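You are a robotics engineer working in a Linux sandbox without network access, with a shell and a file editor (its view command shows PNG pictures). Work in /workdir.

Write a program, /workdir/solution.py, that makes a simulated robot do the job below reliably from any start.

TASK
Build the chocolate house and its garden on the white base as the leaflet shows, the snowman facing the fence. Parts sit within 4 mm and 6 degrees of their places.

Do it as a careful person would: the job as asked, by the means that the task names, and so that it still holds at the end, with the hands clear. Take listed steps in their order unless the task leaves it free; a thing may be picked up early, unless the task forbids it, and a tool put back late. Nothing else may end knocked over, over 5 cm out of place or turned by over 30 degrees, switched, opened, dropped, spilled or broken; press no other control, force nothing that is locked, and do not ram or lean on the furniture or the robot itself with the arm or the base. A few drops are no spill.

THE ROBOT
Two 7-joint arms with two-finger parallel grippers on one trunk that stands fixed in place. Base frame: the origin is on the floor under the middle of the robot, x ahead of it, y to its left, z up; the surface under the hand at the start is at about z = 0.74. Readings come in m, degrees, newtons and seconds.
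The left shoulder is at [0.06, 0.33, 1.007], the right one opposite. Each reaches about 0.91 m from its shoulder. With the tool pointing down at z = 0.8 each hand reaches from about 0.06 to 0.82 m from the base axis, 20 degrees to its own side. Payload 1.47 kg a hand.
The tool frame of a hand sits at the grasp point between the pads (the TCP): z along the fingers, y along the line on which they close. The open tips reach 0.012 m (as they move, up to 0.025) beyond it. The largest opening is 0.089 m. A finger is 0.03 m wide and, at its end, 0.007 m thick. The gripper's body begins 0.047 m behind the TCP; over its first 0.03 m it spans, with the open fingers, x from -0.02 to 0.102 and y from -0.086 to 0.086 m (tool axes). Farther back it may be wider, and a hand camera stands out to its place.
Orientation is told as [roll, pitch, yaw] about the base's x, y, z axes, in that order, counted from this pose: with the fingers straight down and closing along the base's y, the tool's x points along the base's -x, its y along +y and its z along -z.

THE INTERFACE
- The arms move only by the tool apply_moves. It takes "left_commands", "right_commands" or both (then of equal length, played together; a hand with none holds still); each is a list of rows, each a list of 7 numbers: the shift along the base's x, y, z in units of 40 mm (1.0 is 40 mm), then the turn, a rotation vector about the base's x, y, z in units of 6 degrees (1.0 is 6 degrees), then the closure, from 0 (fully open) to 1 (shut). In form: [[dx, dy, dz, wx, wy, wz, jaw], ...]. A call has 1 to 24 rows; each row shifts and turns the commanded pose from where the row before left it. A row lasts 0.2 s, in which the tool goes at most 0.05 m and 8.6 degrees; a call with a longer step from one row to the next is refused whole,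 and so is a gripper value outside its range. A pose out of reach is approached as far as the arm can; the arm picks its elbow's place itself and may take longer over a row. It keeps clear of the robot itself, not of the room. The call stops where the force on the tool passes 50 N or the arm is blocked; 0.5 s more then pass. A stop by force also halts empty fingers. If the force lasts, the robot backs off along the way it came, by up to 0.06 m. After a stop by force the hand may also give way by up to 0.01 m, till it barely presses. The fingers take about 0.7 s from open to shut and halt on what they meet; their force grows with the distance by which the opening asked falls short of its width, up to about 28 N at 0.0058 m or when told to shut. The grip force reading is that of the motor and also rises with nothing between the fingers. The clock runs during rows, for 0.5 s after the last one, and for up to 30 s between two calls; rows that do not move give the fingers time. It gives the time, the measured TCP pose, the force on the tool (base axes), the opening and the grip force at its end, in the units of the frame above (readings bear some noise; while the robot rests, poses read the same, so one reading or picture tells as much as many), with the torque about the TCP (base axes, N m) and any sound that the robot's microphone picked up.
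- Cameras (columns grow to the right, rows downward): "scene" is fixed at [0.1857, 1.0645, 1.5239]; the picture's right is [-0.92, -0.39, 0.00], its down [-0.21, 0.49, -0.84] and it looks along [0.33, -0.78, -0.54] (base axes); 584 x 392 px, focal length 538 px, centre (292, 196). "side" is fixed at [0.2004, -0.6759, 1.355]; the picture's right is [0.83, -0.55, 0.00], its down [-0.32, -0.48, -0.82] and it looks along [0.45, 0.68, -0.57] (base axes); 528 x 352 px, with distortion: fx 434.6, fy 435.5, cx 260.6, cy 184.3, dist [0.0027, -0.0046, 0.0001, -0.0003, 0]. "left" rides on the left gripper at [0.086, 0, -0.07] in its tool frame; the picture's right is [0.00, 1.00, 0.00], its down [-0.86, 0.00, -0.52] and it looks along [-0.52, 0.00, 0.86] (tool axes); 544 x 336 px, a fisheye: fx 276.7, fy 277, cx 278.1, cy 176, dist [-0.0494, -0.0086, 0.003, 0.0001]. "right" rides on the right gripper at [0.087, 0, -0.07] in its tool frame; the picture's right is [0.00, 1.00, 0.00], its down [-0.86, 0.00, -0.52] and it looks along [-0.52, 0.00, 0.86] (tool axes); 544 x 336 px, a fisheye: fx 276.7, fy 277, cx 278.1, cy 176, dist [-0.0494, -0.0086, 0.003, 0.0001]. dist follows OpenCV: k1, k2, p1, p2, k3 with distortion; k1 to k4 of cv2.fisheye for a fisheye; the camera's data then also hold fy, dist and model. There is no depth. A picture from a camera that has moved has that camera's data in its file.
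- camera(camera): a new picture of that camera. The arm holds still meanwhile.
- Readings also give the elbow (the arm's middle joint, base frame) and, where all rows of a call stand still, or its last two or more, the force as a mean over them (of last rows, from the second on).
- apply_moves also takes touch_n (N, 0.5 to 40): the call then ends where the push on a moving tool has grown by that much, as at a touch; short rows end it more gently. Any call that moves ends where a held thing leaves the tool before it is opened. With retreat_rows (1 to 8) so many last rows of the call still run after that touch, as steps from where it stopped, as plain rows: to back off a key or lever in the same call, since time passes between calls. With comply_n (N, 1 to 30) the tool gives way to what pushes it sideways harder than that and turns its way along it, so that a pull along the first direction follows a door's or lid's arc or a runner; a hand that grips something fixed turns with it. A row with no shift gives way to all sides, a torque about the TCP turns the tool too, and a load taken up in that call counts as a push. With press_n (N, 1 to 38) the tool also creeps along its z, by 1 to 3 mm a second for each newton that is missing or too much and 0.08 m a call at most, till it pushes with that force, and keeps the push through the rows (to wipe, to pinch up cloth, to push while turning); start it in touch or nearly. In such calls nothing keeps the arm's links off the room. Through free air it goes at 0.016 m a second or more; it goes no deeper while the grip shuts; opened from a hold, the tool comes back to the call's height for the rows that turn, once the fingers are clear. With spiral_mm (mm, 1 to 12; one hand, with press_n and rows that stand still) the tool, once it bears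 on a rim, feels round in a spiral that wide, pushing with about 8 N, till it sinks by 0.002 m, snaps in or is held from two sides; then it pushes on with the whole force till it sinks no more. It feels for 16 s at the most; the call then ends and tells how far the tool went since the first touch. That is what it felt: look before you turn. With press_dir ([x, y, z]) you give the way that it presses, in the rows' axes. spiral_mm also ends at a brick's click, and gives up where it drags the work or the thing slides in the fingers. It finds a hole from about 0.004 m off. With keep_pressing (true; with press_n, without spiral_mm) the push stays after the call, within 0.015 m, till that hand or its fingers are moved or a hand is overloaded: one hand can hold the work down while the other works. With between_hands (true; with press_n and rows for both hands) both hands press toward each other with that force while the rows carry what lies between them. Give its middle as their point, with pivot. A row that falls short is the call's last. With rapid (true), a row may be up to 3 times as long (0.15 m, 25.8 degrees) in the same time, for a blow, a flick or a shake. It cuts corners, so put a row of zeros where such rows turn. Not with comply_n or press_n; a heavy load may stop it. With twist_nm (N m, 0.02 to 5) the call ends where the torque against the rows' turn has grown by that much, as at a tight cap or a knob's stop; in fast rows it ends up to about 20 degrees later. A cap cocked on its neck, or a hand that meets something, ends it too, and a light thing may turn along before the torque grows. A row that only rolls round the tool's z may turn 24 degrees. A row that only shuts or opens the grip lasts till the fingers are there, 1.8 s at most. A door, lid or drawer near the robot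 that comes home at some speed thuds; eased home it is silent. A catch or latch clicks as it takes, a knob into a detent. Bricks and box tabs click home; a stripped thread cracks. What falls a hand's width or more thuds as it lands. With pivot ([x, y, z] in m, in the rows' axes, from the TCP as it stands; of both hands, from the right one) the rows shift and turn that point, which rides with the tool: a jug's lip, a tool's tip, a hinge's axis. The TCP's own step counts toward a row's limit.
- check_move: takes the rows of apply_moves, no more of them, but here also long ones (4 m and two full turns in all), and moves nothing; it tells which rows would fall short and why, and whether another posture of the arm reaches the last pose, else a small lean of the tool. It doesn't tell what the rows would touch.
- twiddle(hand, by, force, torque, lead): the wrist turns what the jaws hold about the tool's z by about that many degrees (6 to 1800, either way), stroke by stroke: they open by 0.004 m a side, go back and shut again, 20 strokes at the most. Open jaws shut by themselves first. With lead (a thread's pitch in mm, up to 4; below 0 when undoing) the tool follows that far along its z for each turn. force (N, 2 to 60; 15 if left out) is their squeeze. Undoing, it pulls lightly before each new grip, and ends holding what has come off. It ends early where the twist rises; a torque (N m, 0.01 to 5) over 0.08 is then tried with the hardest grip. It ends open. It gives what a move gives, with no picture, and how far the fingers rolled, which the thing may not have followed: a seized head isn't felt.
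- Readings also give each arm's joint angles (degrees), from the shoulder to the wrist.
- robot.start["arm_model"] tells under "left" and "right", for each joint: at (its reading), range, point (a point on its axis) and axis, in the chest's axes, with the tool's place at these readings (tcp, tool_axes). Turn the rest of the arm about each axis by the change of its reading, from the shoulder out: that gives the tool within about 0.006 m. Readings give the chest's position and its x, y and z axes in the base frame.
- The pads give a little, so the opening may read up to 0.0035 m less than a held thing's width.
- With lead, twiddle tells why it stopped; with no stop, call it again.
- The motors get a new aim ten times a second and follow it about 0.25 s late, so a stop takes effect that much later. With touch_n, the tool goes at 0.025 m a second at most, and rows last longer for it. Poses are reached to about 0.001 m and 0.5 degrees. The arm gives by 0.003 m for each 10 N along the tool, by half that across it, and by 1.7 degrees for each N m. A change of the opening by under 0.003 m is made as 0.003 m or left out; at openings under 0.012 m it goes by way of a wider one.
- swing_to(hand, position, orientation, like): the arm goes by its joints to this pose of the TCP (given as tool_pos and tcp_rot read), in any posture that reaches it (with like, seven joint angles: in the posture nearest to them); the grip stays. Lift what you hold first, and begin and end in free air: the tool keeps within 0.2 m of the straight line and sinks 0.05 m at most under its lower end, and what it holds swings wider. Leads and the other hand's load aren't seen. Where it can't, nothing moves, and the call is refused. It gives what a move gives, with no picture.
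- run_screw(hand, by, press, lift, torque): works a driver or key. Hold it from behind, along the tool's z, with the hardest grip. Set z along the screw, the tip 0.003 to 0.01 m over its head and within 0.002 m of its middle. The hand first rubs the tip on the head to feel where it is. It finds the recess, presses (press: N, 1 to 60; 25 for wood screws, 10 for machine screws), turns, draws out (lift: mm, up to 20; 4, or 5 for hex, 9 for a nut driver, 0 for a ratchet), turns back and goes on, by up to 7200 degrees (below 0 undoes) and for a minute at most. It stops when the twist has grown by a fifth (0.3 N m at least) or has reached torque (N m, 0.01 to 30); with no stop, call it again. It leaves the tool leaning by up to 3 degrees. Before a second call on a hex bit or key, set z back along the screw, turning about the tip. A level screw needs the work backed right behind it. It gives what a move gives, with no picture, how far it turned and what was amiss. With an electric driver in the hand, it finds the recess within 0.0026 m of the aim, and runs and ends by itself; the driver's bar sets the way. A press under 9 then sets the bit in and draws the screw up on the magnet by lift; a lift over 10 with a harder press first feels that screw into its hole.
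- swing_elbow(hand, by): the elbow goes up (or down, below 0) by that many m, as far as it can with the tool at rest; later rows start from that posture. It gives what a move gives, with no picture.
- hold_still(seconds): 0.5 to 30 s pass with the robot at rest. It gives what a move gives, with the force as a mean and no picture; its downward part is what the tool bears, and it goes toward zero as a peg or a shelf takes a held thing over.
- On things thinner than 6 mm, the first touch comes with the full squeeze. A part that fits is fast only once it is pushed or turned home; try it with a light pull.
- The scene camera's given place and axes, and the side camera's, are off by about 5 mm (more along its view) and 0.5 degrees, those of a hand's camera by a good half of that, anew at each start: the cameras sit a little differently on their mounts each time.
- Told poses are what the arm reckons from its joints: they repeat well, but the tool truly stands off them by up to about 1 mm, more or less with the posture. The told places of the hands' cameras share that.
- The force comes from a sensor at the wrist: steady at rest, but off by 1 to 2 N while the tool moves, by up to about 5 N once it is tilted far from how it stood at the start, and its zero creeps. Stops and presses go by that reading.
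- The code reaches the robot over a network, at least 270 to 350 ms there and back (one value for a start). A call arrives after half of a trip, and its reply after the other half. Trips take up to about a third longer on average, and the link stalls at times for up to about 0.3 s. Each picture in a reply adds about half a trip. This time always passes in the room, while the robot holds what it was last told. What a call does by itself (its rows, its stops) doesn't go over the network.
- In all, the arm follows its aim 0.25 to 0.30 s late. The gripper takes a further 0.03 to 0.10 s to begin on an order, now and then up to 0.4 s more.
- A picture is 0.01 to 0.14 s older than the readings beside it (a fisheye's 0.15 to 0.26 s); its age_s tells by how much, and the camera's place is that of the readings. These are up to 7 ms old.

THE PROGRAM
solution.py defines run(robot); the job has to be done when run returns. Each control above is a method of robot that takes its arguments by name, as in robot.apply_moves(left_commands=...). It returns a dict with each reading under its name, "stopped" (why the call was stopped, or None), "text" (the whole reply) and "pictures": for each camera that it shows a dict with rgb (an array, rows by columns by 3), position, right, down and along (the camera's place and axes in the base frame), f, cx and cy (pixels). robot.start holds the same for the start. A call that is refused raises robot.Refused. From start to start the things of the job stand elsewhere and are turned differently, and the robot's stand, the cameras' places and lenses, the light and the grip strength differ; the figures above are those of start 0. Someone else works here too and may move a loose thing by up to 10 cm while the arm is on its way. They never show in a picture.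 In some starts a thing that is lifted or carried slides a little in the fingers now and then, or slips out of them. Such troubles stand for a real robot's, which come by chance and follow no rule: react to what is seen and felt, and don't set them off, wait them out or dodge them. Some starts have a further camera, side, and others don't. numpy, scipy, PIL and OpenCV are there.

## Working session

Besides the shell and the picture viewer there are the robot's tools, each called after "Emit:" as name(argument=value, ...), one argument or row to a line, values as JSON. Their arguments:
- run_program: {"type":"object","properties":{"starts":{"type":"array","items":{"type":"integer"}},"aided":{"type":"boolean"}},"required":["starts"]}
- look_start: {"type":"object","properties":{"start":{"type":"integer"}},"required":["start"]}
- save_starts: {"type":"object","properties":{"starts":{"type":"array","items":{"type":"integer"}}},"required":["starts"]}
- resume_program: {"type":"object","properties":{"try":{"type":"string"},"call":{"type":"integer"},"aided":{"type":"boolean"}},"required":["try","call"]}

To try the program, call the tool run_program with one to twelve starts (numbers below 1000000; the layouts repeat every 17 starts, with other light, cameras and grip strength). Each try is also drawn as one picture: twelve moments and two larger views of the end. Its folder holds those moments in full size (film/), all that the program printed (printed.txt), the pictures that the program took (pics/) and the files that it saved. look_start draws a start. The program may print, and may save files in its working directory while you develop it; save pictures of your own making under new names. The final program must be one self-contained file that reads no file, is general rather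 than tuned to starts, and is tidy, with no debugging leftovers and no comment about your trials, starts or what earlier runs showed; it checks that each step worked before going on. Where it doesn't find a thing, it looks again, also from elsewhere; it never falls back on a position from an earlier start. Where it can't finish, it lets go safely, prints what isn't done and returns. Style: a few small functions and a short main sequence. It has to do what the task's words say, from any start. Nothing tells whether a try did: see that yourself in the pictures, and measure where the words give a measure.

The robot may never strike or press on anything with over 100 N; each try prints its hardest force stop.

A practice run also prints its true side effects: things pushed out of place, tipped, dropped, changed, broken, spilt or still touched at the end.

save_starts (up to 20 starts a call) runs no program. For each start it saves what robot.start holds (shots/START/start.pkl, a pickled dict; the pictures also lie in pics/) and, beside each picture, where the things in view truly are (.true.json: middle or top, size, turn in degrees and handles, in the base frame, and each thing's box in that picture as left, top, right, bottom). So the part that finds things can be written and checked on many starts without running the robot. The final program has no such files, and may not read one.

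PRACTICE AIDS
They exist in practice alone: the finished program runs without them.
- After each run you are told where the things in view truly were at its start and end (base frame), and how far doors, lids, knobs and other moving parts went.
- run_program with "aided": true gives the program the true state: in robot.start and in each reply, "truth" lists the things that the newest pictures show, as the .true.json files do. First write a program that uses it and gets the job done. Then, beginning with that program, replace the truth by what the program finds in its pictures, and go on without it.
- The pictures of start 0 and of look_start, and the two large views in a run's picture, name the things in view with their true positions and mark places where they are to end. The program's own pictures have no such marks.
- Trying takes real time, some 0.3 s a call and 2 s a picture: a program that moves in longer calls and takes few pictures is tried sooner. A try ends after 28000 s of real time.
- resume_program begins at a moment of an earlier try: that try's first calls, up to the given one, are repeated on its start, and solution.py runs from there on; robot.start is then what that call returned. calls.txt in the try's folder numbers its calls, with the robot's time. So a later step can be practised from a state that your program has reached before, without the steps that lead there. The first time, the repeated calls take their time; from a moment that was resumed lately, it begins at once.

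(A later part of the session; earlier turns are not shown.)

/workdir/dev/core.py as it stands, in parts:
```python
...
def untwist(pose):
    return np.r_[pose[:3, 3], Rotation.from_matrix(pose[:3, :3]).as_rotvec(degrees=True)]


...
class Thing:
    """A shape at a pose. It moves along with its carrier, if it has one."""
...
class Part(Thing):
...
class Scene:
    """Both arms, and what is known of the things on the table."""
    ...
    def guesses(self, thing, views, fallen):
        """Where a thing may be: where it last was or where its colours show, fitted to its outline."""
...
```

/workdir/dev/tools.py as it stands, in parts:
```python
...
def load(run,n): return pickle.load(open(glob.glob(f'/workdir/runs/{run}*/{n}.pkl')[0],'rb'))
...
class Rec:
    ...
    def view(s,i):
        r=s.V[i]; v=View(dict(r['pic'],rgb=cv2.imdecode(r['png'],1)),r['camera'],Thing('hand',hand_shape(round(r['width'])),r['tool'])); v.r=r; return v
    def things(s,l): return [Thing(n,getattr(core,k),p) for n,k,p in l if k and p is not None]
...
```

Emit:
run_program(
  starts=[1,2,5,6,7,8,10,11,12,14,15,16],
  aided=true,
)

```text
start 1: the program did not end by itself; ended at 142 s after 65 calls; force stops 0; side effects: none; picture: runs/017_start1/film.png
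truly, at the start (base frame, m): snow base middle [0.431, 0.086, 0.748], turned -7.0 degrees; gable wall middle [0.632, 0.312, 0.796], turned -116.0 degrees; gable wall middle [0.594, 0.331, 0.796], turned -116.0 degrees; side wall middle [0.557, 0.349, 0.776], turned -116.0 degrees; side wall middle [0.519, 0.368, 0.776], turned -116.0 degrees; door slab middle [0.481, 0.386, 0.774], turned -116.0 degrees; fir tree middle [0.645, -0.156, 0.79], turned -91.0 degrees; fir tree middle [0.643, -0.25, 0.79], turned -91.0 degrees; fence panel middle [0.601, -0.155, 0.766], turned -91.0 degrees; fence panel middle [0.599, -0.249, 0.766], turned -91.0 degrees; roof slab middle [0.717, -0.01, 0.755], turned 179.0 degrees; candy stick middle [0.549, -0.13, 0.776], turned -91.0 degrees; roof slab middle [0.655, 0.135, 0.755], turned 165.0 degrees; candy stick middle [0.548, -0.176, 0.776], turned -91.0 degrees; wafer roll middle [0.49, -0.201, 0.762], turned -1.0 degrees; snowman body middle [0.401, -0.113, 0.759], turned 115.0 degrees
truly, at the end (base frame, m): snow base middle [0.431, 0.086, 0.748], turned -7.0 degrees; gable wall middle [0.632, 0.312, 0.796], turned -116.0 degrees; gable wall middle [0.594, 0.331, 0.796], turned -116.0 degrees; side wall middle [0.557, 0.349, 0.776], turned -116.0 degrees; side wall middle [0.519, 0.368, 0.776], turned -116.0 degrees; door slab middle [0.481, 0.386, 0.774], turned -116.0 degrees; fir tree middle [0.645, -0.156, 0.79], turned -91.0 degrees; fir tree middle [0.643, -0.25, 0.79], turned -91.0 degrees; fence panel middle [0.601, -0.155, 0.766], turned -91.0 degrees; fence panel middle [0.599, -0.249, 0.766], turned -91.0 degrees; roof slab middle [0.717, -0.01, 0.755], turned 179.0 degrees; candy stick middle [0.549, -0.13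, 0.776], turned -91.0 degrees; roof slab middle [0.655, 0.135, 0.755], turned 165.0 degrees; candy stick middle [0.548, -0.176, 0.776], turned -91.0 degrees; wafer roll middle [0.49, -0.201, 0.762], turned -1.0 degrees; snowman body middle [0.401, -0.113, 0.759], turned 115.0 degrees

start 2: the program did not end by itself; ended at 144 s after 66 calls; force stops 0; side effects: none; picture: runs/017_start2/film.png
truly, at the start (base frame, m): snow base middle [0.561, 0.106, 0.748], turned -90.0 degrees; gable wall middle [0.565, 0.372, 0.796], turned -100.0 degrees; gable wall middle [0.524, 0.379, 0.796], turned -100.0 degrees; side wall middle [0.482, 0.387, 0.776], turned -100.0 degrees; side wall middle [0.441, 0.394, 0.776], turned -100.0 degrees; door slab middle [0.4, 0.401, 0.774], turned -100.0 degrees; fir tree middle [0.567, -0.099, 0.79], turned -91.0 degrees; fir tree middle [0.564, -0.193, 0.79], turned -91.0 degrees; fence panel middle [0.523, -0.098, 0.766], turned -91.0 degrees; fence panel middle [0.52, -0.192, 0.766], turned -91.0 degrees; roof slab middle [0.716, 0.026, 0.755], turned 179.0 degrees; candy stick middle [0.471, -0.072, 0.776], turned -91.0 degrees; roof slab middle [0.361, 0.14, 0.755], turned -3.0 degrees; candy stick middle [0.47, -0.118, 0.776], turned -91.0 degrees; wafer roll middle [0.411, -0.142, 0.762], turned -1.0 degrees; snowman body middle [0.686, -0.138, 0.759], turned -59.0 degrees
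truly, at the end (base frame, m): snow base middle [0.561, 0.106, 0.748], turned -90.0 degrees; gable wall middle [0.565, 0.372, 0.796], turned -100.0 degrees; gable wall middle [0.524, 0.379, 0.796], turned -100.0 degrees; side wall middle [0.482, 0.387, 0.776], turned -100.0 degrees; side wall middle [0.441, 0.394, 0.776], turned -100.0 degrees; door slab middle [0.4, 0.401, 0.774], turned -100.0 degrees; fir tree middle [0.567, -0.099, 0.79], turned -91.0 degrees; fir tree middle [0.564, -0.193, 0.79], turned -91.0 degrees; fence panel middle [0.523, -0.098, 0.766], turned -91.0 degrees; fence panel middle [0.52, -0.192, 0.766], turned -91.0 degrees; roof slab middle [0.716, 0.026, 0.755], turned 179.0 degrees; candy stick middle [0.471, -0.072, 0.776], turned -91.0 degrees; roof slab middle [0.361, 0.14, 0.755], turned -3.0 degrees; candy stick middle [0.47, -0.118, 0.776], turned -91.0 degrees; wafer roll middle [0.411, -0.142, 0.762], turned -1.0 degrees; snowman body middle [0.686, -0.138, 0.759], turned -59.0 degrees

start 5: the program ran to its end; ended at 1145 s after 526 calls; force stops 0; side effects: none; picture: runs/017_start5/film.png
truly, at the start (base frame, m): snow base middle [0.4, 0.122, 0.748], turned 4.0 degrees; gable wall middle [0.677, 0.394, 0.796], turned -80.0 degrees; gable wall middle [0.636, 0.386, 0.796], turned -80.0 degrees; side wall middle [0.594, 0.379, 0.776], turned -80.0 degrees; side wall middle [0.553, 0.372, 0.776], turned -80.0 degrees; door slab middle [0.512, 0.364, 0.774], turned -80.0 degrees; fir tree middle [0.649, -0.118, 0.79], turned -90.0 degrees; fir tree middle [0.649, -0.212, 0.79], turned -90.0 degrees; fence panel middle [0.605, -0.118, 0.766], turned -90.0 degrees; fence panel middle [0.605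, -0.212, 0.766], turned -90.0 degrees; roof slab middle [0.66, 0.015, 0.755], turned -173.0 degrees; candy stick middle [0.553, -0.093, 0.776], turned -90.0 degrees; roof slab middle [0.696, 0.207, 0.755], turned -170.0 degrees; candy stick middle [0.553, -0.139, 0.776], turned -90.0 degrees; wafer roll middle [0.495, -0.165, 0.762], turned 0.0 degrees; snowman body middle [0.387, -0.048, 0.759], turned 117.0 degrees
truly, at the end (base frame, m): snow base middle [0.4, 0.122, 0.748], turned 4.0 degrees; gable wall middle [0.396, 0.19, 0.796], turned 4.0 degrees; gable wall middle [0.403, 0.097, 0.796], turned -176.0 degrees; side wall middle [0.445, 0.147, 0.776], turned 95.0 degrees; side wall middle [0.352, 0.141, 0.776], turned 94.0 degrees; door slab middle [0.403, 0.088, 0.774], turned -176.0 degrees; fir tree middle [0.296, 0.16, 0.79], turned 3.0 degrees; fir tree middle [0.498, 0.174, 0.79], turned 3.0 degrees; fence panel middle [0.326, 0.043, 0.766], turned -176.0 degrees; fence panel middle [0.485, 0.054, 0.766], turned 4.0 degrees; roof slab middle [0.363, 0.142, 0.835], turned -176.0 degrees; candy stick middle [0.432, 0.051, 0.776], turned 79.0 degrees; roof slab middle [0.435, 0.147, 0.835], turned 4.0 degrees; candy stick middle [0.38, 0.047, 0.776], turned 49.0 degrees; wafer roll middle [0.399, 0.144, 0.854], turned -176.0 degrees; snowman body middle [0.5, 0.104, 0.766], turned -11.0 degrees
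ableL1 ableL1 wallL1 wallL1 doorL1 *roofL1 roofR1 roofL1 aferL1 treeR1 treeR1 bodyL1 headR1 tickR1 tickR1 enceR1 enceR2
calls 526 pics 144 sim 1145 real 1990

start 6: the program ran to its end; ended at 1096 s after 509 calls; force stops 0; side effects: none; picture: runs/017_start6/film.png
truly, at the start (base frame, m): snow base middle [0.496, -0.001, 0.748], turned 28.0 degrees; gable wall middle [0.576, 0.283, 0.796], turned -84.0 degrees; gable wall middle [0.535, 0.279, 0.796], turned -84.0 degrees; side wall middle [0.493, 0.275, 0.776], turned -84.0 degrees; side wall middle [0.451, 0.27, 0.776], turned -84.0 degrees; door slab middle [0.409, 0.266, 0.774], turned -84.0 degrees; fir tree middle [0.639, -0.224, 0.79], turned -91.0 degrees; fir tree middle [0.637, -0.318, 0.79], turned -91.0 degrees; fence panel middle [0.595, -0.223, 0.766], turned -91.0 degrees; fence panel middle [0.593, -0.317, 0.766], turned -91.0 degrees; roof slab middle [0.73, -0.072, 0.755], turned -179.0 degrees; candy stick middle [0.544, -0.197, 0.776], turned -91.0 degrees; roof slab middle [0.721, 0.08, 0.755], turned -172.0 degrees; candy stick middle [0.543, -0.243, 0.776], turned -91.0 degrees; wafer roll middle [0.484, -0.268, 0.762], turned -1.0 degrees; snowman body middle [0.581, -0.423, 0.759], turned -38.0 degrees
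truly, at the end (base frame, m): snow base middle [0.496, -0.002, 0.748], turned 28.0 degrees; gable wall middle [0.464, 0.059, 0.796], turned -152.0 degrees; gable wall middle [0.508, -0.023, 0.796], turned -152.0 degrees; side wall middle [0.445, -0.005, 0.776], turned 118.0 degrees; side wall middle [0.527, 0.039, 0.776], turned -62.0 degrees; door slab middle [0.513, -0.032, 0.774], turned -152.0 degrees; fir tree middle [0.386, -0.009, 0.79], turned 28.0 degrees; fir tree middle [0.564, 0.085, 0.79], turned 28.0 degrees; fence panel middle [0.602, -0.03, 0.766], turned 28.0 degrees; fence panel middle [0.583, -0.13, 0.743], turned -19.0 degrees; roof slab middle [0.518, 0.034, 0.835], turned 28.0 degrees; candy stick middle [0.554, -0.055, 0.776], turned -17.0 degrees; roof slab middle [0.454, 0.002, 0.835], turned -152.0 degrees; candy stick middle [0.508, -0.079, 0.776], turned -32.0 degrees; wafer roll middle [0.486, 0.018, 0.854], turned -152.0 degrees; snowman body middle [0.594, 0.022, 0.766], turned 116.0 degrees
Stopped: no hand can bring the fence to its place. Not in place: fence
ableL1 ableL1 wallL4 wallL1 doorL1 roofL1 roofL1 aferR1 treeR1 treeR2 bodyR1 headR1 tickR1 tickR1 enceR1 <1063 place: fence lost> o <1084 plan: and can bring the fence to its place>
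calls 509 pics 138 sim 1096 real 1875

start 7: the program did not end by itself; ended at 151 s after 67 calls; force stops 0; side effects: none; picture: runs/017_start7/film.png
truly, at the start (base frame, m): snow base middle [0.455, 0.027, 0.748], turned 12.0 degrees; gable wall middle [0.529, 0.34, 0.796], turned -53.0 degrees; gable wall middle [0.495, 0.315, 0.796], turned -53.0 degrees; side wall middle [0.462, 0.29, 0.776], turned -53.0 degrees; side wall middle [0.428, 0.264, 0.776], turned -53.0 degrees; door slab middle [0.395, 0.239, 0.774], turned -53.0 degrees; fir tree middle [0.649, -0.168, 0.79], turned -90.0 degrees; fir tree middle [0.649, -0.262, 0.79], turned -90.0 degrees; fence panel middle [0.605, -0.168, 0.766], turned -90.0 degrees; fence panel middle [0.605, -0.262, 0.766], turned -90.0 degrees; roof slab middle [0.714, -0.005, 0.755], turned 176.0 degrees; candy stick middle [0.553, -0.143, 0.776], turned -90.0 degrees; roof slab middle [0.697, 0.173, 0.755], turned -163.0 degrees; candy stick middle [0.553, -0.189, 0.776], turned -90.0 degrees; wafer roll middle [0.495, -0.215, 0.762], turned 0.0 degrees; snowman body middle [0.41, -0.141, 0.759], turned -56.0 degrees
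truly, at the end (base frame, m): snow base middle [0.455, 0.027, 0.748], turned 12.0 degrees; gable wall middle [0.529, 0.34, 0.796], turned -53.0 degrees; gable wall middle [0.495, 0.315, 0.796], turned -53.0 degrees; side wall middle [0.462, 0.29, 0.776], turned -53.0 degrees; side wall middle [0.428, 0.264, 0.776], turned -53.0 degrees; door slab middle [0.395, 0.239, 0.774], turned -53.0 degrees; fir tree middle [0.649, -0.168, 0.79], turned -90.0 degrees; fir tree middle [0.649, -0.262, 0.79], turned -90.0 degrees; fence panel middle [0.605, -0.168, 0.766], turned -90.0 degrees; fence panel middle [0.605, -0.262, 0.766], turned -90.0 degrees; roof slab middle [0.714, -0.005, 0.755], turned 176.0 degrees; candy stick middle [0.553, -0.143, 0.776], turned -90.0 degrees; roof slab middle [0.697, 0.173, 0.755], turned -163.0 degrees; candy stick middle [0.553, -0.189, 0.776], turned -90.0 degrees; wafer roll middle [0.495, -0.215, 0.762], turned 0.0 degrees; snowman body middle [0.41, -0.141, 0.759], turned -56.0 degrees

start 8: the program did not end by itself; ended at 142 s after 67 calls; force stops 0; side effects: none; picture: runs/017_start8/film.png
truly, at the start (base frame, m): snow base middle [0.498, 0.077, 0.748], turned 6.0 degrees; gable wall middle [0.575, 0.283, 0.796], turned -100.0 degrees; gable wall middle [0.534, 0.29, 0.796], turned -100.0 degrees; side wall middle [0.492, 0.297, 0.776], turned -100.0 degrees; side wall middle [0.451, 0.304, 0.776], turned -100.0 degrees; door slab middle [0.41, 0.311, 0.774], turned -100.0 degrees; fir tree middle [0.705, -0.156, 0.79], turned -92.0 degrees; fir tree middle [0.703, -0.25, 0.79], turned -92.0 degrees; fence panel middle [0.661, -0.155, 0.766], turned -92.0 degrees; fence panel middle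 [0.659, -0.249, 0.766], turned -92.0 degrees; roof slab middle [0.717, -0.017, 0.755], turned -180.0 degrees; candy stick middle [0.61, -0.128, 0.776], turned -92.0 degrees; roof slab middle [0.717, 0.136, 0.755], turned 177.0 degrees; candy stick middle [0.609, -0.174, 0.776], turned -92.0 degrees; wafer roll middle [0.55, -0.199, 0.762], turned -2.0 degrees; snowman body middle [0.561, -0.353, 0.759], turned 1.0 degrees
truly, at the end (base frame, m): snow base middle [0.498, 0.077, 0.748], turned 6.0 degrees; gable wall middle [0.575, 0.283, 0.796], turned -100.0 degrees; gable wall middle [0.534, 0.29, 0.796], turned -100.0 degrees; side wall middle [0.492, 0.297, 0.776], turned -100.0 degrees; side wall middle [0.451, 0.304, 0.776], turned -100.0 degrees; door slab middle [0.41, 0.311, 0.774], turned -100.0 degrees; fir tree middle [0.705, -0.156, 0.79], turned -92.0 degrees; fir tree middle [0.703, -0.25, 0.79], turned -92.0 degrees; fence panel middle [0.661, -0.155, 0.766], turned -92.0 degrees; fence panel middle [0.659, -0.249, 0.766], turned -92.0 degrees; roof slab middle [0.717, -0.017, 0.755], turned -180.0 degrees; candy stick middle [0.61, -0.128, 0.776], turned -92.0 degrees; roof slab middle [0.717, 0.136, 0.755], turned 177.0 degrees; candy stick middle [0.609, -0.174, 0.776], turned -92.0 degrees; wafer roll middle [0.55, -0.199, 0.762], turned -2.0 degrees; snowman body middle [0.561, -0.353, 0.759], turned 1.0 degrees

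start 10: the program ran to its end; ended at 1296 s after 577 calls; force stops 0; side effects: none; picture: runs/017_start10/film.png
truly, at the start (base frame, m): snow base middle [0.416, 0.094, 0.748], turned -155.0 degrees; gable wall middle [0.539, 0.326, 0.796], turned -96.0 degrees; gable wall middle [0.498, 0.33, 0.796], turned -96.0 degrees; side wall middle [0.456, 0.334, 0.776], turned -96.0 degrees; side wall middle [0.414, 0.338, 0.776], turned -96.0 degrees; door slab middle [0.372, 0.342, 0.774], turned -96.0 degrees; fir tree middle [0.649, -0.118, 0.79], turned -90.0 degrees; fir tree middle [0.649, -0.212, 0.79], turned -90.0 degrees; fence panel middle [0.605, -0.118, 0.766], turned -90.0 degrees; fence panel middle [0.605, -0.212, 0.766], turned -90.0 degrees; roof slab middle [0.669, 0.03, 0.755], turned -180.0 degrees; candy stick middle [0.553, -0.093, 0.776], turned -90.0 degrees; roof slab middle [0.66, 0.294, 0.755], turned 36.0 degrees; candy stick middle [0.553, -0.139, 0.776], turned -90.0 degrees; wafer roll middle [0.495, -0.165, 0.762], turned 0.0 degrees; snowman body middle [0.372, -0.219, 0.759], turned -86.0 degrees
truly, at the end (base frame, m): snow base middle [0.416, 0.094, 0.748], turned -155.0 degrees; gable wall middle [0.446, 0.032, 0.796], turned 25.0 degrees; gable wall middle [0.406, 0.116, 0.796], turned 25.0 degrees; side wall middle [0.384, 0.054, 0.776], turned -65.0 degrees; side wall middle [0.468, 0.094, 0.776], turned 115.0 degrees; door slab middle [0.402, 0.125, 0.774], turned 25.0 degrees; fir tree middle [0.344, 0.011, 0.79], turned -155.0 degrees; fir tree middle [0.527, 0.096, 0.79], turned 25.0 degrees; fence panel middle [0.312, 0.127, 0.766], turned -155.0 degrees; fence panel middle [0.457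, 0.195, 0.766], turned 25.0 degrees; roof slab middle [0.459, 0.089, 0.835], turned 25.0 degrees; candy stick middle [0.361, 0.151, 0.776], turned -80.0 degrees; roof slab middle [0.394, 0.058, 0.835], turned -155.0 degrees; candy stick middle [0.409, 0.172, 0.776], turned -110.0 degrees; wafer roll middle [0.426, 0.074, 0.854], turned -155.0 degrees; snowman body middle [0.318, 0.075, 0.766], turned -114.0 degrees
o ableL1 ableL2 wallL1 wallL1 doorL1 roofL1 <575 approach: roof lost> o roofL1 aferL1 treeR1 treeR1 bodyL1 headR1 tickR1 tickR1 enceR2 enceR4 enceL1
calls 577 pics 156 sim 1296 real 2238

start 11: the program did not end by itself; ended at 146 s after 67 calls; force stops 0; side effects: none; picture: runs/017_start11/film.png
truly, at the start (base frame, m): snow base middle [0.608, 0.012, 0.748], turned -85.0 degrees; gable wall middle [0.646, 0.248, 0.796], turned -98.0 degrees; gable wall middle [0.605, 0.254, 0.796], turned -98.0 degrees; side wall middle [0.563, 0.259, 0.776], turned -98.0 degrees; side wall middle [0.521, 0.265, 0.776], turned -98.0 degrees; door slab middle [0.48, 0.271, 0.774], turned -98.0 degrees; fir tree middle [0.648, -0.22, 0.79], turned -76.0 degrees; fir tree middle [0.67, -0.311, 0.79], turned -76.0 degrees; fence panel middle [0.605, -0.231, 0.766], turned -76.0 degrees; fence panel middle [0.628, -0.322, 0.766], turned -76.0 degrees; roof slab middle [0.77, -0.075, 0.755], turned -180.0 degrees; candy stick middle [0.548, -0.219, 0.776], turned -76.0 degrees; roof slab middle [0.769, 0.087, 0.755], turned -179.0 degrees; candy stick middle [0.56, -0.264, 0.776], turned -76.0 degrees; wafer roll middle [0.509, -0.303, 0.762], turned 14.0 degrees; snowman body middle [0.744, -0.332, 0.759], turned 173.0 degrees
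truly, at the end (base frame, m): snow base middle [0.608, 0.012, 0.748], turned -85.0 degrees; gable wall middle [0.646, 0.248, 0.796], turned -98.0 degrees; gable wall middle [0.605, 0.254, 0.796], turned -98.0 degrees; side wall middle [0.563, 0.259, 0.776], turned -98.0 degrees; side wall middle [0.521, 0.265, 0.776], turned -98.0 degrees; door slab middle [0.48, 0.271, 0.774], turned -98.0 degrees; fir tree middle [0.648, -0.22, 0.79], turned -76.0 degrees; fir tree middle [0.67, -0.311, 0.79], turned -76.0 degrees; fence panel middle [0.605, -0.231, 0.766], turned -76.0 degrees; fence panel middle [0.628, -0.322, 0.766], turned -76.0 degrees; roof slab middle [0.77, -0.075, 0.755], turned -180.0 degrees; candy stick middle [0.548, -0.219, 0.776], turned -76.0 degrees; roof slab middle [0.769, 0.087, 0.755], turned -179.0 degrees; candy stick middle [0.56, -0.264, 0.776], turned -76.0 degrees; wafer roll middle [0.509, -0.303, 0.762], turned 14.0 degrees; snowman body middle [0.744, -0.332, 0.759], turned 173.0 degrees

start 12: the program ran to its end; ended at 1403 s after 615 calls; force stops 0; side effects: none; picture: runs/017_start12/film.png
truly, at the start (base frame, m): snow base middle [0.441, 0.039, 0.748], turned -13.0 degrees; gable wall middle [0.714, 0.252, 0.796], turned -109.0 degrees; gable wall middle [0.674, 0.265, 0.796], turned -109.0 degrees; side wall middle [0.635, 0.278, 0.776], turned -109.0 degrees; side wall middle [0.595, 0.292, 0.776], turned -109.0 degrees; door slab middle [0.555, 0.305, 0.774], turned -109.0 degrees; fir tree middle [0.524, -0.176, 0.79], turned -82.0 degrees; fir tree middle [0.538, -0.269, 0.79], turned -82.0 degrees; fence panel middle [0.481, -0.182, 0.766], turned -82.0 degrees; fence panel middle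 [0.494, -0.275, 0.766], turned -82.0 degrees; roof slab middle [0.684, -0.155, 0.755], turned 168.0 degrees; candy stick middle [0.426, -0.165, 0.776], turned -82.0 degrees; roof slab middle [0.661, 0.088, 0.755], turned -179.0 degrees; candy stick middle [0.432, -0.21, 0.776], turned -82.0 degrees; wafer roll middle [0.378, -0.244, 0.762], turned 8.0 degrees; snowman body middle [0.599, -0.345, 0.759], turned 74.0 degrees
truly, at the end (base frame, m): snow base middle [0.445, 0.045, 0.748], turned -14.0 degrees; gable wall middle [0.439, 0.022, 0.796], turned 166.0 degrees; gable wall middle [0.462, 0.111, 0.796], turned -14.0 degrees; side wall middle [0.496, 0.055, 0.776], turned 76.0 degrees; side wall middle [0.406, 0.078, 0.776], turned 76.0 degrees; door slab middle [0.437, 0.012, 0.774], turned 166.0 degrees; fir tree middle [0.359, 0.114, 0.79], turned 166.0 degrees; fir tree middle [0.554, 0.064, 0.79], turned -15.0 degrees; fence panel middle [0.349, -0.007, 0.766], turned 165.0 degrees; fence panel middle [0.504, -0.046, 0.766], turned -15.0 degrees; roof slab middle [0.415, 0.074, 0.835], turned 166.0 degrees; candy stick middle [0.452, -0.033, 0.776], turned -89.0 degrees; roof slab middle [0.485, 0.057, 0.835], turned -14.0 degrees; candy stick middle [0.401, -0.02, 0.776], turned 91.0 degrees; wafer roll middle [0.45, 0.065, 0.854], turned -14.0 degrees; snowman body middle [0.533, -0.003, 0.766], turned -95.0 degrees
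ableL2 <403 set_in: gable would not go in> *ableL1 ableL1 wallL1 wallL1 doorL1 roofR1 roofL1 aferL1 treeR1 treeR2 bodyR1 headR1 tickL1 <1125 approach: candy stick lost> o o tickL1 enceR4 enceR1
calls 615 pics 164 sim 1403 real 2456

start 14: the program ran to its end; ended at 1173 s after 532 calls; force stops 0; side effects: none; picture: runs/017_start14/film.png
truly, at the start (base frame, m): snow base middle [0.579, 0.043, 0.748], turned -90.0 degrees; gable wall middle [0.63, 0.278, 0.796], turned -94.0 degrees; gable wall middle [0.588, 0.281, 0.796], turned -94.0 degrees; side wall middle [0.546, 0.285, 0.776], turned -94.0 degrees; side wall middle [0.505, 0.288, 0.776], turned -94.0 degrees; door slab middle [0.463, 0.291, 0.774], turned -94.0 degrees; fir tree middle [0.657, -0.203, 0.79], turned -94.0 degrees; fir tree middle [0.651, -0.297, 0.79], turned -94.0 degrees; fence panel middle [0.613, -0.2, 0.766], turned -94.0 degrees; fence panel middle [0.607, -0.294, 0.766], turned -94.0 degrees; roof slab middle [0.754, -0.095, 0.755], turned -166.0 degrees; candy stick middle [0.562, -0.172, 0.776], turned -94.0 degrees; roof slab middle [0.764, 0.192, 0.755], turned 1.0 degrees; candy stick middle [0.559, -0.218, 0.776], turned -94.0 degrees; wafer roll middle [0.5, -0.24, 0.762], turned -4.0 degrees; snowman body middle [0.407, 0.078, 0.759], turned 36.0 degrees
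truly, at the end (base frame, m): snow base middle [0.579, 0.043, 0.748], turned -90.0 degrees; gable wall middle [0.554, 0.043, 0.796], turned -90.0 degrees; gable wall middle [0.647, 0.043, 0.796], turned 90.0 degrees; side wall middle [0.601, 0.09, 0.776], turned -179.0 degrees; side wall middle [0.601, -0.004, 0.776], turned -180.0 degrees; door slab middle [0.544, 0.043, 0.774], turned 90.0 degrees; fir tree middle [0.624, 0.144, 0.79], turned -90.0 degrees; fir tree middle [0.624, -0.058, 0.79], turned -90.0 degrees; fence panel middle [0.505, -0.037, 0.766], turned -90.0 degrees; fence panel middle [0.505, 0.123, 0.766], turned 90.0 degrees; roof slab middle [0.601, 0.007, 0.835], turned -90.0 degrees; candy stick middle [0.505, 0.017, 0.776], turned -30.0 degrees; roof slab middle [0.6, 0.079, 0.835], turned 90.0 degrees; candy stick middle [0.504, 0.069, 0.776], turned -45.0 degrees; wafer roll middle [0.601, 0.043, 0.854], turned -90.0 degrees; snowman body middle [0.554, -0.054, 0.766], turned -4.0 degrees
ableL1 ableL1 wallL1 wallL2 doorL1 <473 approach: roof lost> o roofL1 roofR1 aferR1 treeR2 treeR1 bodyR1 headR1 tickR1 tickR1 enceR1 enceR1
calls 532 pics 145 sim 1173 real 1978

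start 15: the program ran to its end; ended at 646 s after 277 calls; force stops 0; side effects: none; picture: runs/017_start15/film.png
truly, at the start (base frame, m): snow base middle [0.421, 0.147, 0.748], turned -169.0 degrees; gable wall middle [0.611, 0.377, 0.796], turned -96.0 degrees; gable wall middle [0.569, 0.381, 0.796], turned -96.0 degrees; side wall middle [0.528, 0.385, 0.776], turned -96.0 degrees; side wall middle [0.486, 0.39, 0.776], turned -96.0 degrees; door slab middle [0.444, 0.394, 0.774], turned -96.0 degrees; fir tree middle [0.699, -0.107, 0.79], turned -74.0 degrees; fir tree middle [0.724, -0.197, 0.79], turned -74.0 degrees; fence panel middle [0.656, -0.119, 0.766], turned -74.0 degrees; fence panel middle [0.682, -0.209, 0.766], turned -74.0 degrees; roof slab middle [0.7, 0.04, 0.755], turned -172.0 degrees; candy stick middle [0.6, -0.109, 0.776], turned -74.0 degrees; roof slab middle [0.652, 0.204, 0.755], turned -146.0 degrees; candy stick middle [0.612, -0.153, 0.776], turned -74.0 degrees; wafer roll middle [0.563, -0.194, 0.762], turned 16.0 degrees; snowman body middle [0.347, -0.188, 0.759], turned -71.0 degrees
truly, at the end (base frame, m): snow base middle [0.421, 0.147, 0.748], turned -169.0 degrees; gable wall middle [0.416, 0.171, 0.796], turned 10.0 degrees; gable wall middle [0.433, 0.079, 0.796], turned 11.0 degrees; side wall middle [0.38, 0.117, 0.776], turned -80.0 degrees; side wall middle [0.471, 0.134, 0.776], turned -79.0 degrees; door slab middle [0.414, 0.181, 0.774], turned 12.0 degrees; fir tree middle [0.699, -0.107, 0.79], turned -74.0 degrees; fir tree middle [0.724, -0.197, 0.79], turned -74.0 degrees; fence panel middle [0.656, -0.119, 0.766], turned -74.0 degrees; fence panel middle [0.682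, -0.209, 0.766], turned -74.0 degrees; roof slab middle [0.46, 0.133, 0.835], turned 10.0 degrees; candy stick middle [0.6, -0.109, 0.776], turned -74.0 degrees; roof slab middle [0.389, 0.119, 0.835], turned -170.0 degrees; candy stick middle [0.612, -0.153, 0.776], turned -74.0 degrees; wafer roll middle [0.563, -0.194, 0.762], turned 16.0 degrees; snowman body middle [0.347, -0.188, 0.759], turned -71.0 degrees
Stopped: no hand can bring the wafer to its place. Not in place: wafer, tree, tree, snowman's body, snowman's head, candy stick, candy stick, fence, fence
ableL1 ableL1 wallL1 wallL1 doorL1 roofL1 roofL1 <605 check_hold: wafer lost> o <630 plan: and can bring the wafer to its place>
calls 277 pics 75 sim 646 real 1121

start 16: the program ran to its end; ended at 1207 s after 564 calls; force stops 0; side effects: none; picture: runs/017_start16/film.png
truly, at the start (base frame, m): snow base middle [0.446, 0.053, 0.748], turned -177.0 degrees; gable wall middle [0.592, 0.3, 0.796], turned -98.0 degrees; gable wall middle [0.55, 0.305, 0.796], turned -98.0 degrees; side wall middle [0.508, 0.311, 0.776], turned -98.0 degrees; side wall middle [0.467, 0.317, 0.776], turned -98.0 degrees; door slab middle [0.425, 0.323, 0.774], turned -98.0 degrees; fir tree middle [0.678, -0.207, 0.79], turned -94.0 degrees; fir tree middle [0.672, -0.3, 0.79], turned -94.0 degrees; fence panel middle [0.634, -0.204, 0.766], turned -94.0 degrees; fence panel middle [0.628, -0.298, 0.766], turned -94.0 degrees; roof slab middle [0.673, -0.015, 0.755], turned -156.0 degrees; candy stick middle [0.584, -0.175, 0.776], turned -94.0 degrees; roof slab middle [0.689, 0.196, 0.755], turned -166.0 degrees; candy stick middle [0.581, -0.221, 0.776], turned -94.0 degrees; wafer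 roll middle [0.521, -0.244, 0.762], turned -4.0 degrees; snowman body middle [0.34, -0.112, 0.759], turned 43.0 degrees
truly, at the end (base frame, m): snow base middle [0.445, 0.053, 0.748], turned -177.0 degrees; gable wall middle [0.449, -0.015, 0.796], turned 3.0 degrees; gable wall middle [0.444, 0.078, 0.796], turned 3.0 degrees; side wall middle [0.401, 0.028, 0.776], turned -87.0 degrees; side wall middle [0.493, 0.034, 0.776], turned -87.0 degrees; door slab middle [0.444, 0.087, 0.774], turned 4.0 degrees; fir tree middle [0.347, 0.002, 0.79], turned 3.0 degrees; fir tree middle [0.549, 0.014, 0.79], turned 3.0 degrees; fence panel middle [0.634, -0.204, 0.766], turned -94.0 degrees; fence panel middle [0.628, -0.298, 0.766], turned -94.0 degrees; roof slab middle [0.483, 0.034, 0.835], turned 3.0 degrees; candy stick middle [0.415, 0.126, 0.776], turned -101.0 degrees; roof slab middle [0.411, 0.031, 0.835], turned -177.0 degrees; candy stick middle [0.467, 0.128, 0.776], turned -143.0 degrees; wafer roll middle [0.447, 0.032, 0.854], turned 3.0 degrees; snowman body middle [0.348, 0.072, 0.766], turned -95.0 degrees
Stopped: no hand can bring the candy stick to its place. Not in place: candy stick, fence, fence
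ableL1 <258 place: gable lost> o o ableL1 wallL1 wallL1 doorL1 roofL1 <684 set_in: roof would not go in> *roofL1 roofL1 aferR1 treeR1 treeR4 bodyL1 headL1 tickR1 <1163 aim: candy stick lost> o <1197 plan: and can bring the candy stick to its place>
calls 564 pics 151 sim 1207 real 2099
```

```bash
cd /workdir; for s in 1 2 7; do cat runs/017_start$s/printed.txt | tail -3; ls runs/017_start$s; tail -2 runs/017_start$s/log.txt | cut -c1-150; done; free -m; cat /sys/fs/cgroup/memory.events /sys/fs/cgroup/memory.max /sys/fs/cgroup/memory.peak 2>/dev/null; dmesg 2>/dev/null | tail -3
```

```text
calls.txt
film
film.png
log.txt
pics
printed.txt
solution.py
126 calibrated right [ 0.96  0.19  3.12 -0.25 -0.05  0.27] [430.22  86.46 755.71   0.     0.    -7.11]
142 find rack views [2, 3, 4, 5, 6, 7, 8, 9, 10, 11, 12, 13, 14, 15, 16, 17, 18, 19]
calls.txt
film
film.png
log.txt
pics
printed.txt
solution.py
128 calibrated right [-2.59 -0.35 -4.36 -0.27  0.36 -0.65] [561.42 105.13 755.28   0.     0.   -89.97]
143 find rack views [2, 3, 4, 5, 6, 7, 8, 9, 10, 11, 12, 13, 14, 15, 16, 17, 18, 19]
calls.txt
film
film.png
log.txt
pics
printed.txt
solution.py
150 found rack [460.93 289.29 756.02   0.     0.   -52.6 ] upright 19.3s truth None
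150 find tray views [2, 3, 4, 5, 6, 7, 8, 9, 10, 11, 12, 13, 14, 15, 16, 17, 18, 19]
               total        used        free      shared  buff/cache   available
Mem:            3984         350        3531          13         327        3634
Swap:              0           0           0
```

```bash
cd /workdir; cat >> dev/tools.py <<'E'
import resource
def rss(): return resource.getrusage(resource.RUSAGE_SELF).ru_maxrss//1024
class _R0:
    def __init__(s,k=0): s.start=pickle.load(open(f'/workdir/shots/{k}/start.pkl','rb'))
def scene_of(st,k=0):
    sc=Scene(_R0(k)); G=vars(core); sc.table,sc.back=st['table'],st['back']; sc.things=[]
    for a,(m,t,o) in zip(sc.arms,st['mounts']): a.mount,a.told_mount,a.opening=m,t,o
    for n,k,sh,loc,c,up,seat in st['things']:
        t=Part(G[k],loc) if k else Thing(n,G[sh],loc); t.upright=up; sc.things.append(t)
        if seat is not None: t.seat=t.kind.seats[seat]
    for t,row in zip(sc.things,st['things']): t.carrier=None if row[4] is None else sc.things[row[4]]
    sc.base=sc.things[0]; return sc
E
cat > dev/t_mem.py <<'E'
from tools import *
print('import',rss()); R=Rec('017_start5'); print('rec',rss())
fs=[f for f in R.F if 'find' in f][1:7]; views=[R.view(i) for i in fs[0]['views']]; print('views',rss())
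for f in fs:
    sc=scene_of(f['state']); t=sc.things[f['find']]; t0=time.process_time()
    g=sorted(sc.guesses(t,views,False),key=lambda g:-g.merit); print(t.name,rss(),'%.1fs'%(time.process_time()-t0),untwist(g[0].pose),'%.2f %.2f'%g[0][:2],len(g))
E
dev/py dev/t_mem.py
```

```text
import 160
rec 160
views 201
rack 713 11.6s [593.66 379.54 756.14   0.     0.   -79.57] 0.21 0.68 7
tray 713 4.1s [ 571.21 -165.45  756.14   -0.     -0.    -90.54] 0.35 0.70 3
roof 713 2.0s [ 659.28   14.53  740.14   -0.     -0.   -173.01] 0.42 0.85 3
roof 713 1.4s [693.53 206.9  740.14   0.     0.     9.84] 0.24 0.64 2
snowman's body 713 1.5s [386.63 -46.62 740.14   0.     0.   -67.65] 0.25 0.70 5
snowman's head 713 1.3s [ 588.74 -304.12  740.14    0.      0.     58.35] 0.26 0.67 4
```

```bash
cd /workdir; L(){ awk -v a=$2 -v b=$3 '$1>=a && $1<=b' runs/017_start$1/log.txt | grep -v "fit#.* \(base\|tray\|rack\) " | cut -c1-${4:-175}; }; echo ==6; L 6 1035 1100 | grep -v "fit#.*fence 1 v \[1.., "; echo ==15; L 15 590 650| grep -v "fit#.*wafer 1 v \[.., .., "; echo ==16; L 16 1150 1210 | grep -v "fit#.*stick 1 v \[1.., 1.., "
```

```text
==6
1038    fit#338 fence 1 v [131] share 0.69 [ 0.03 -0.03  0.    0.    0.   -0.01]
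1047    fit#341 fence 1 v [132] share 0.55 [-0.02  0.    0.    0.    0.    0.02]
1047 approach True truth [-1.  -4.2  0.8] tilt 0 dyaw -0.4
1054   grips True 6.7 mm 20.9 N
1058    fit#345 pads 1 v [134] share 0.61 [-0.   -0.03  0.   -0.   -0.    0.02]
1058   truth-held [-1.3  0.7  0.7] tilt 1 dyaw 0.3 w 6.7 sq 20.5
1058 plan fence right cost 0.46 hold 0 final held 0.1s
1063    call 496 swing_to {'hand': 'right', 'position': [0.45923289495893893, -0.10577721871122844, 1.0], 'orientation': [-0.0006381868550976359, 0.03549985315802973, -151.965
1063 TROUBLE in place the fence is not where it was
1063 look round [ 502.06 -145.21  970.9 ]
1084 find fence views [135, 136, 137]
1084 found fence [ 575.97 -149.52  750.17   22.62  132.84  101.1 ] FALLEN 4.3s truth [-0.2 -1.4  1.9] tilt 90 dyaw 0.2
1084 TROUBLE in plan no hand can bring the fence to its place
==15
591    fit#187 wafer 1 v [69] share 0.75 [-0.02  0.03  0.    0.    0.   -0.16]
591    fit#190 wafer 1 v [69, 68] share 0.75 [-0.04  0.01  0.    0.    0.   -0.03]
591 approach True truth [ 0.2  0.6 -0.3] tilt 90 dyaw -89.6
601   grips True 12.8 mm 0.1 N
605    fit#191 pads 1 v [71] share 0.15 [-0.    0.37  0.   -0.02 -0.    0.03]
605 TROUBLE in check_hold the wafer is not where it was
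605 look round [ 562.05 -194.16  875.81]
631 find wafer views [72, 73, 74]
631 found wafer [588.19 244.09 926.42 116.34 -18.87 118.17] FALLEN 5.8s truth [-166.2  423.6  105.5] tilt 90 dyaw 34.4
631 TROUBLE in plan no hand can bring the wafer to its place
==16
1154    fit#391 pads 1 v [146] share 0.69 [ 0.    0.01 -0.    0.    0.    0.  ]
1154   truth-held [-0.   0.9 -0.3] tilt 0 dyaw -30.0 w 9.9 sq 27.8
1161    fit#394 pads 1 v [147] share 0.67 [ 0.    0.11  0.   -0.02  0.    0.  ]
1161   truth-held [0.3 1.1 0.4] tilt 1 dyaw -30.5 w 9.9 sq 27.6
1164    call 546 apply_moves {'touch_n': 7} stopped in row 5 (right hand): the held thing left the tool; the commanded pose is now the measured one
1164 TROUBLE in aim the candy stick is not where it was
1164 look round [468.97 127.8  798.81]
1165    call 547 apply_moves {} stopped in row 3 (right hand): the held thing left the tool; the commanded pose is now the measured one
1198 find candy stick views [148, 149, 150]
1198 found candy stick [665.28 131.68 899.47 -46.68 121.9   35.27] FALLEN 2.6s truth [199.  119.8 -54.5] tilt 0 dyaw 2.4
1198 TROUBLE in plan no hand can bring the candy stick to its place
```

```bash
cd /workdir; L(){ awk -v a=$2 -v b=$3 '$1>=a && $1<=b' runs/017_start$1/log.txt | grep -v "fit#\|truth-held" | sed "s/{'hand.*}//; s/the commanded pose.*//" | cut -c1-${4:-150}; }; echo ==16; L 16 232 345; L 16 560 690 | grep -v "call\|aimed"; echo ==12; L 12 190 405 | grep -v call;  L 12 1115 1185
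```

```text
==16
244 approach True truth [ 0.1  0.6 -0.3] tilt 0 dyaw 0.1
252   grips True 6.7 mm 27.9 N
256 plan gable left cost 0.15 hold 0 final held 0.1s
258    call 108 apply_moves {} heard: thud | stopped in row 6 (left hand): the held thing left the tool; 
258 TROUBLE in place the gable is not where it was
258 look round [548.76 305.63 960.96]
278 find gable views [31, 32, 33]
278 look round [551.78 301.23 789.89]
315 found gable [551.56 309.79 739.89  -0.    -0.   -98.4 ] upright 14.2s truth [ 4.  -1.   6.1] tilt 0 dyaw 0.4
315 plan gable left cost 0.34 hold 1 final  0.1s
337 approach True truth [-0.7 -0.1  6.6] tilt 0 dyaw 0.2
343   grips True 6.7 mm 28.3 N
560 plan roof left cost 1.24 hold 0 final held 0.1s
579 lowered True [-5.39  0.96  0.34  0.31 -0.27  0.06] [-1.9 -2.5  1.3]
581 set [-1.   -0.04  1.27 -0.03  0.23 -0.02]
585 placed [-1.18 -1.37  0.   -0.   -0.    0.18] truth [-0.  -0.5 -1.1] tilt 35 dyaw -0.5
585 DONE roof
585 plan roof left cost 2.19 hold 0 final  0.3s
608 approach True truth [ 0.1 -0.3 -0.5] tilt 0 dyaw 0.5
615   grips True 23.7 mm 28.1 N
619 plan roof left cost 0.89 hold 0 final held 0.1s
637 lowered False [-6.21 -0.29 10.   -0.27 -0.22 -0.01] [0.6 0.4 0.4]
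645 lowered False [-5.91 -0.75 10.   -0.38 -0.27 -0.15] [0.7 0.2 0.2]
652 lowered False [-4.95 -1.02 10.   -0.18 -0.2  -0.01] [0.5 0.4 0.8]
659 lowered False [-4.82  0.73 10.   -0.24 -0.25 -0.15] [0.8 0.  0.4]
669 lowered False [-6.05 -0.34 10.   -0.17 -0.31 -0.18] [0.3 0.5 1.2]
676 lowered False [-5.75 -0.43 10.   -0.02 -0.24 -0.2 ] [0.4 0.6 0.8]
683 lowered False [-6.11 -0.39 10.   -0.06 -0.06  0.05] [0.6 0.5 1.1]
685 TROUBLE in set_in the roof would not go in
685 plan roof left cost 2.47 hold 0 rest table held 2.5s
==12
196   grips True 6.8 mm 24.3 N
200 plan gable left cost 0.15 hold 0 final held 0.1s
217 aimed [ 0.65 -0.19 20.36 -0.14 -0.22 -0.16]
220 lowered False [ 0.4  -0.21 10.16 -0.14 -0.12 -0.16] [-0.9 -0.1  0.4]
224 aimed [ 0.44 -0.22 20.3  -0.15 -0.19 -0.12]
228 lowered True [ 0.3  -0.92  1.11 -0.25  0.11 -0.12] [-0.4 -0.5  3.7]
228 set [ 0.3  -0.92  1.11 -0.25  0.11 -0.12]
232 placed [-0.58 -0.3   0.    0.    0.   -0.25] truth [1.  0.3 0.2] tilt 0 dyaw -0.0
232 DONE gable
232 plan gable left cost 0.42 hold 0 final  0.3s
250 approach True truth [-0.7  0.4  0.2] tilt 0 dyaw 0.2
258   grips True 6.8 mm 25.3 N
262 plan gable left cost 0.15 hold 0 final held 0.1s
278 aimed [ 0.16 -0.3  20.12 -0.27 -0.01  0.06]
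280 lowered False [ 0.47 -0.59 10.   -0.17 -0.    0.06] [-0.2 -0.4  0.3]
285 aimed [-0.02  0.18 19.9  -0.12  0.08  0.15]
288 lowered False [ 0.69 -0.41  9.6  -0.12 -0.02  0.15] [-0.1  0.   0.8]
292 aimed [ 0.32 -0.33 20.01 -0.1  -0.16  0.02]
296 lowered False [ 0.75 -0.71  9.81 -0.1  -0.06  0.02] [-0.3  0.1  1.2]
300 aimed [ 0.38 -0.03 20.47 -0.08  0.07 -0.26]
320 lowered False [ 3.52  0.2   9.17  0.01 -0.03  1.14] [-3.9  0.8  8.3]
328 aimed [-0.08  0.35 19.85  0.37 -0.15  0.  ]
348 lowered False [-0.36  0.19  8.57 -0.43 -0.45 -0.1 ] [ 0.6 -2.1  7.8]
353 aimed [ 1.01  0.2  20.14  0.23 -0.02  0.26]
373 lowered False [ 1.73 -0.45  7.85 -0.37 -0.12  1.16] [-5.5 -0.4  9. ]
381 aimed [ 0.44  1.1  20.07  0.08 -0.55 -0.21]
401 lowered False [ 3.34  0.52  7.57 -0.12 -0.35 -1.21] [-5.2  1.8  9.2]
403 TROUBLE in set_in the gable would not go in
403 plan gable left cost 3.35 hold 0 rest table held 1.6s
1125 TROUBLE in approach the candy stick is not where it was
1125 look round [ 431.71 -209.9   775.98]
1155 find tray views [134, 135, 136]
1155 found tray [ 453.81 -233.81  755.8     0.      0.    -82.13] upright 4.1s truth None
1155 look round [ 431.39 -210.77  775.8 ]
```

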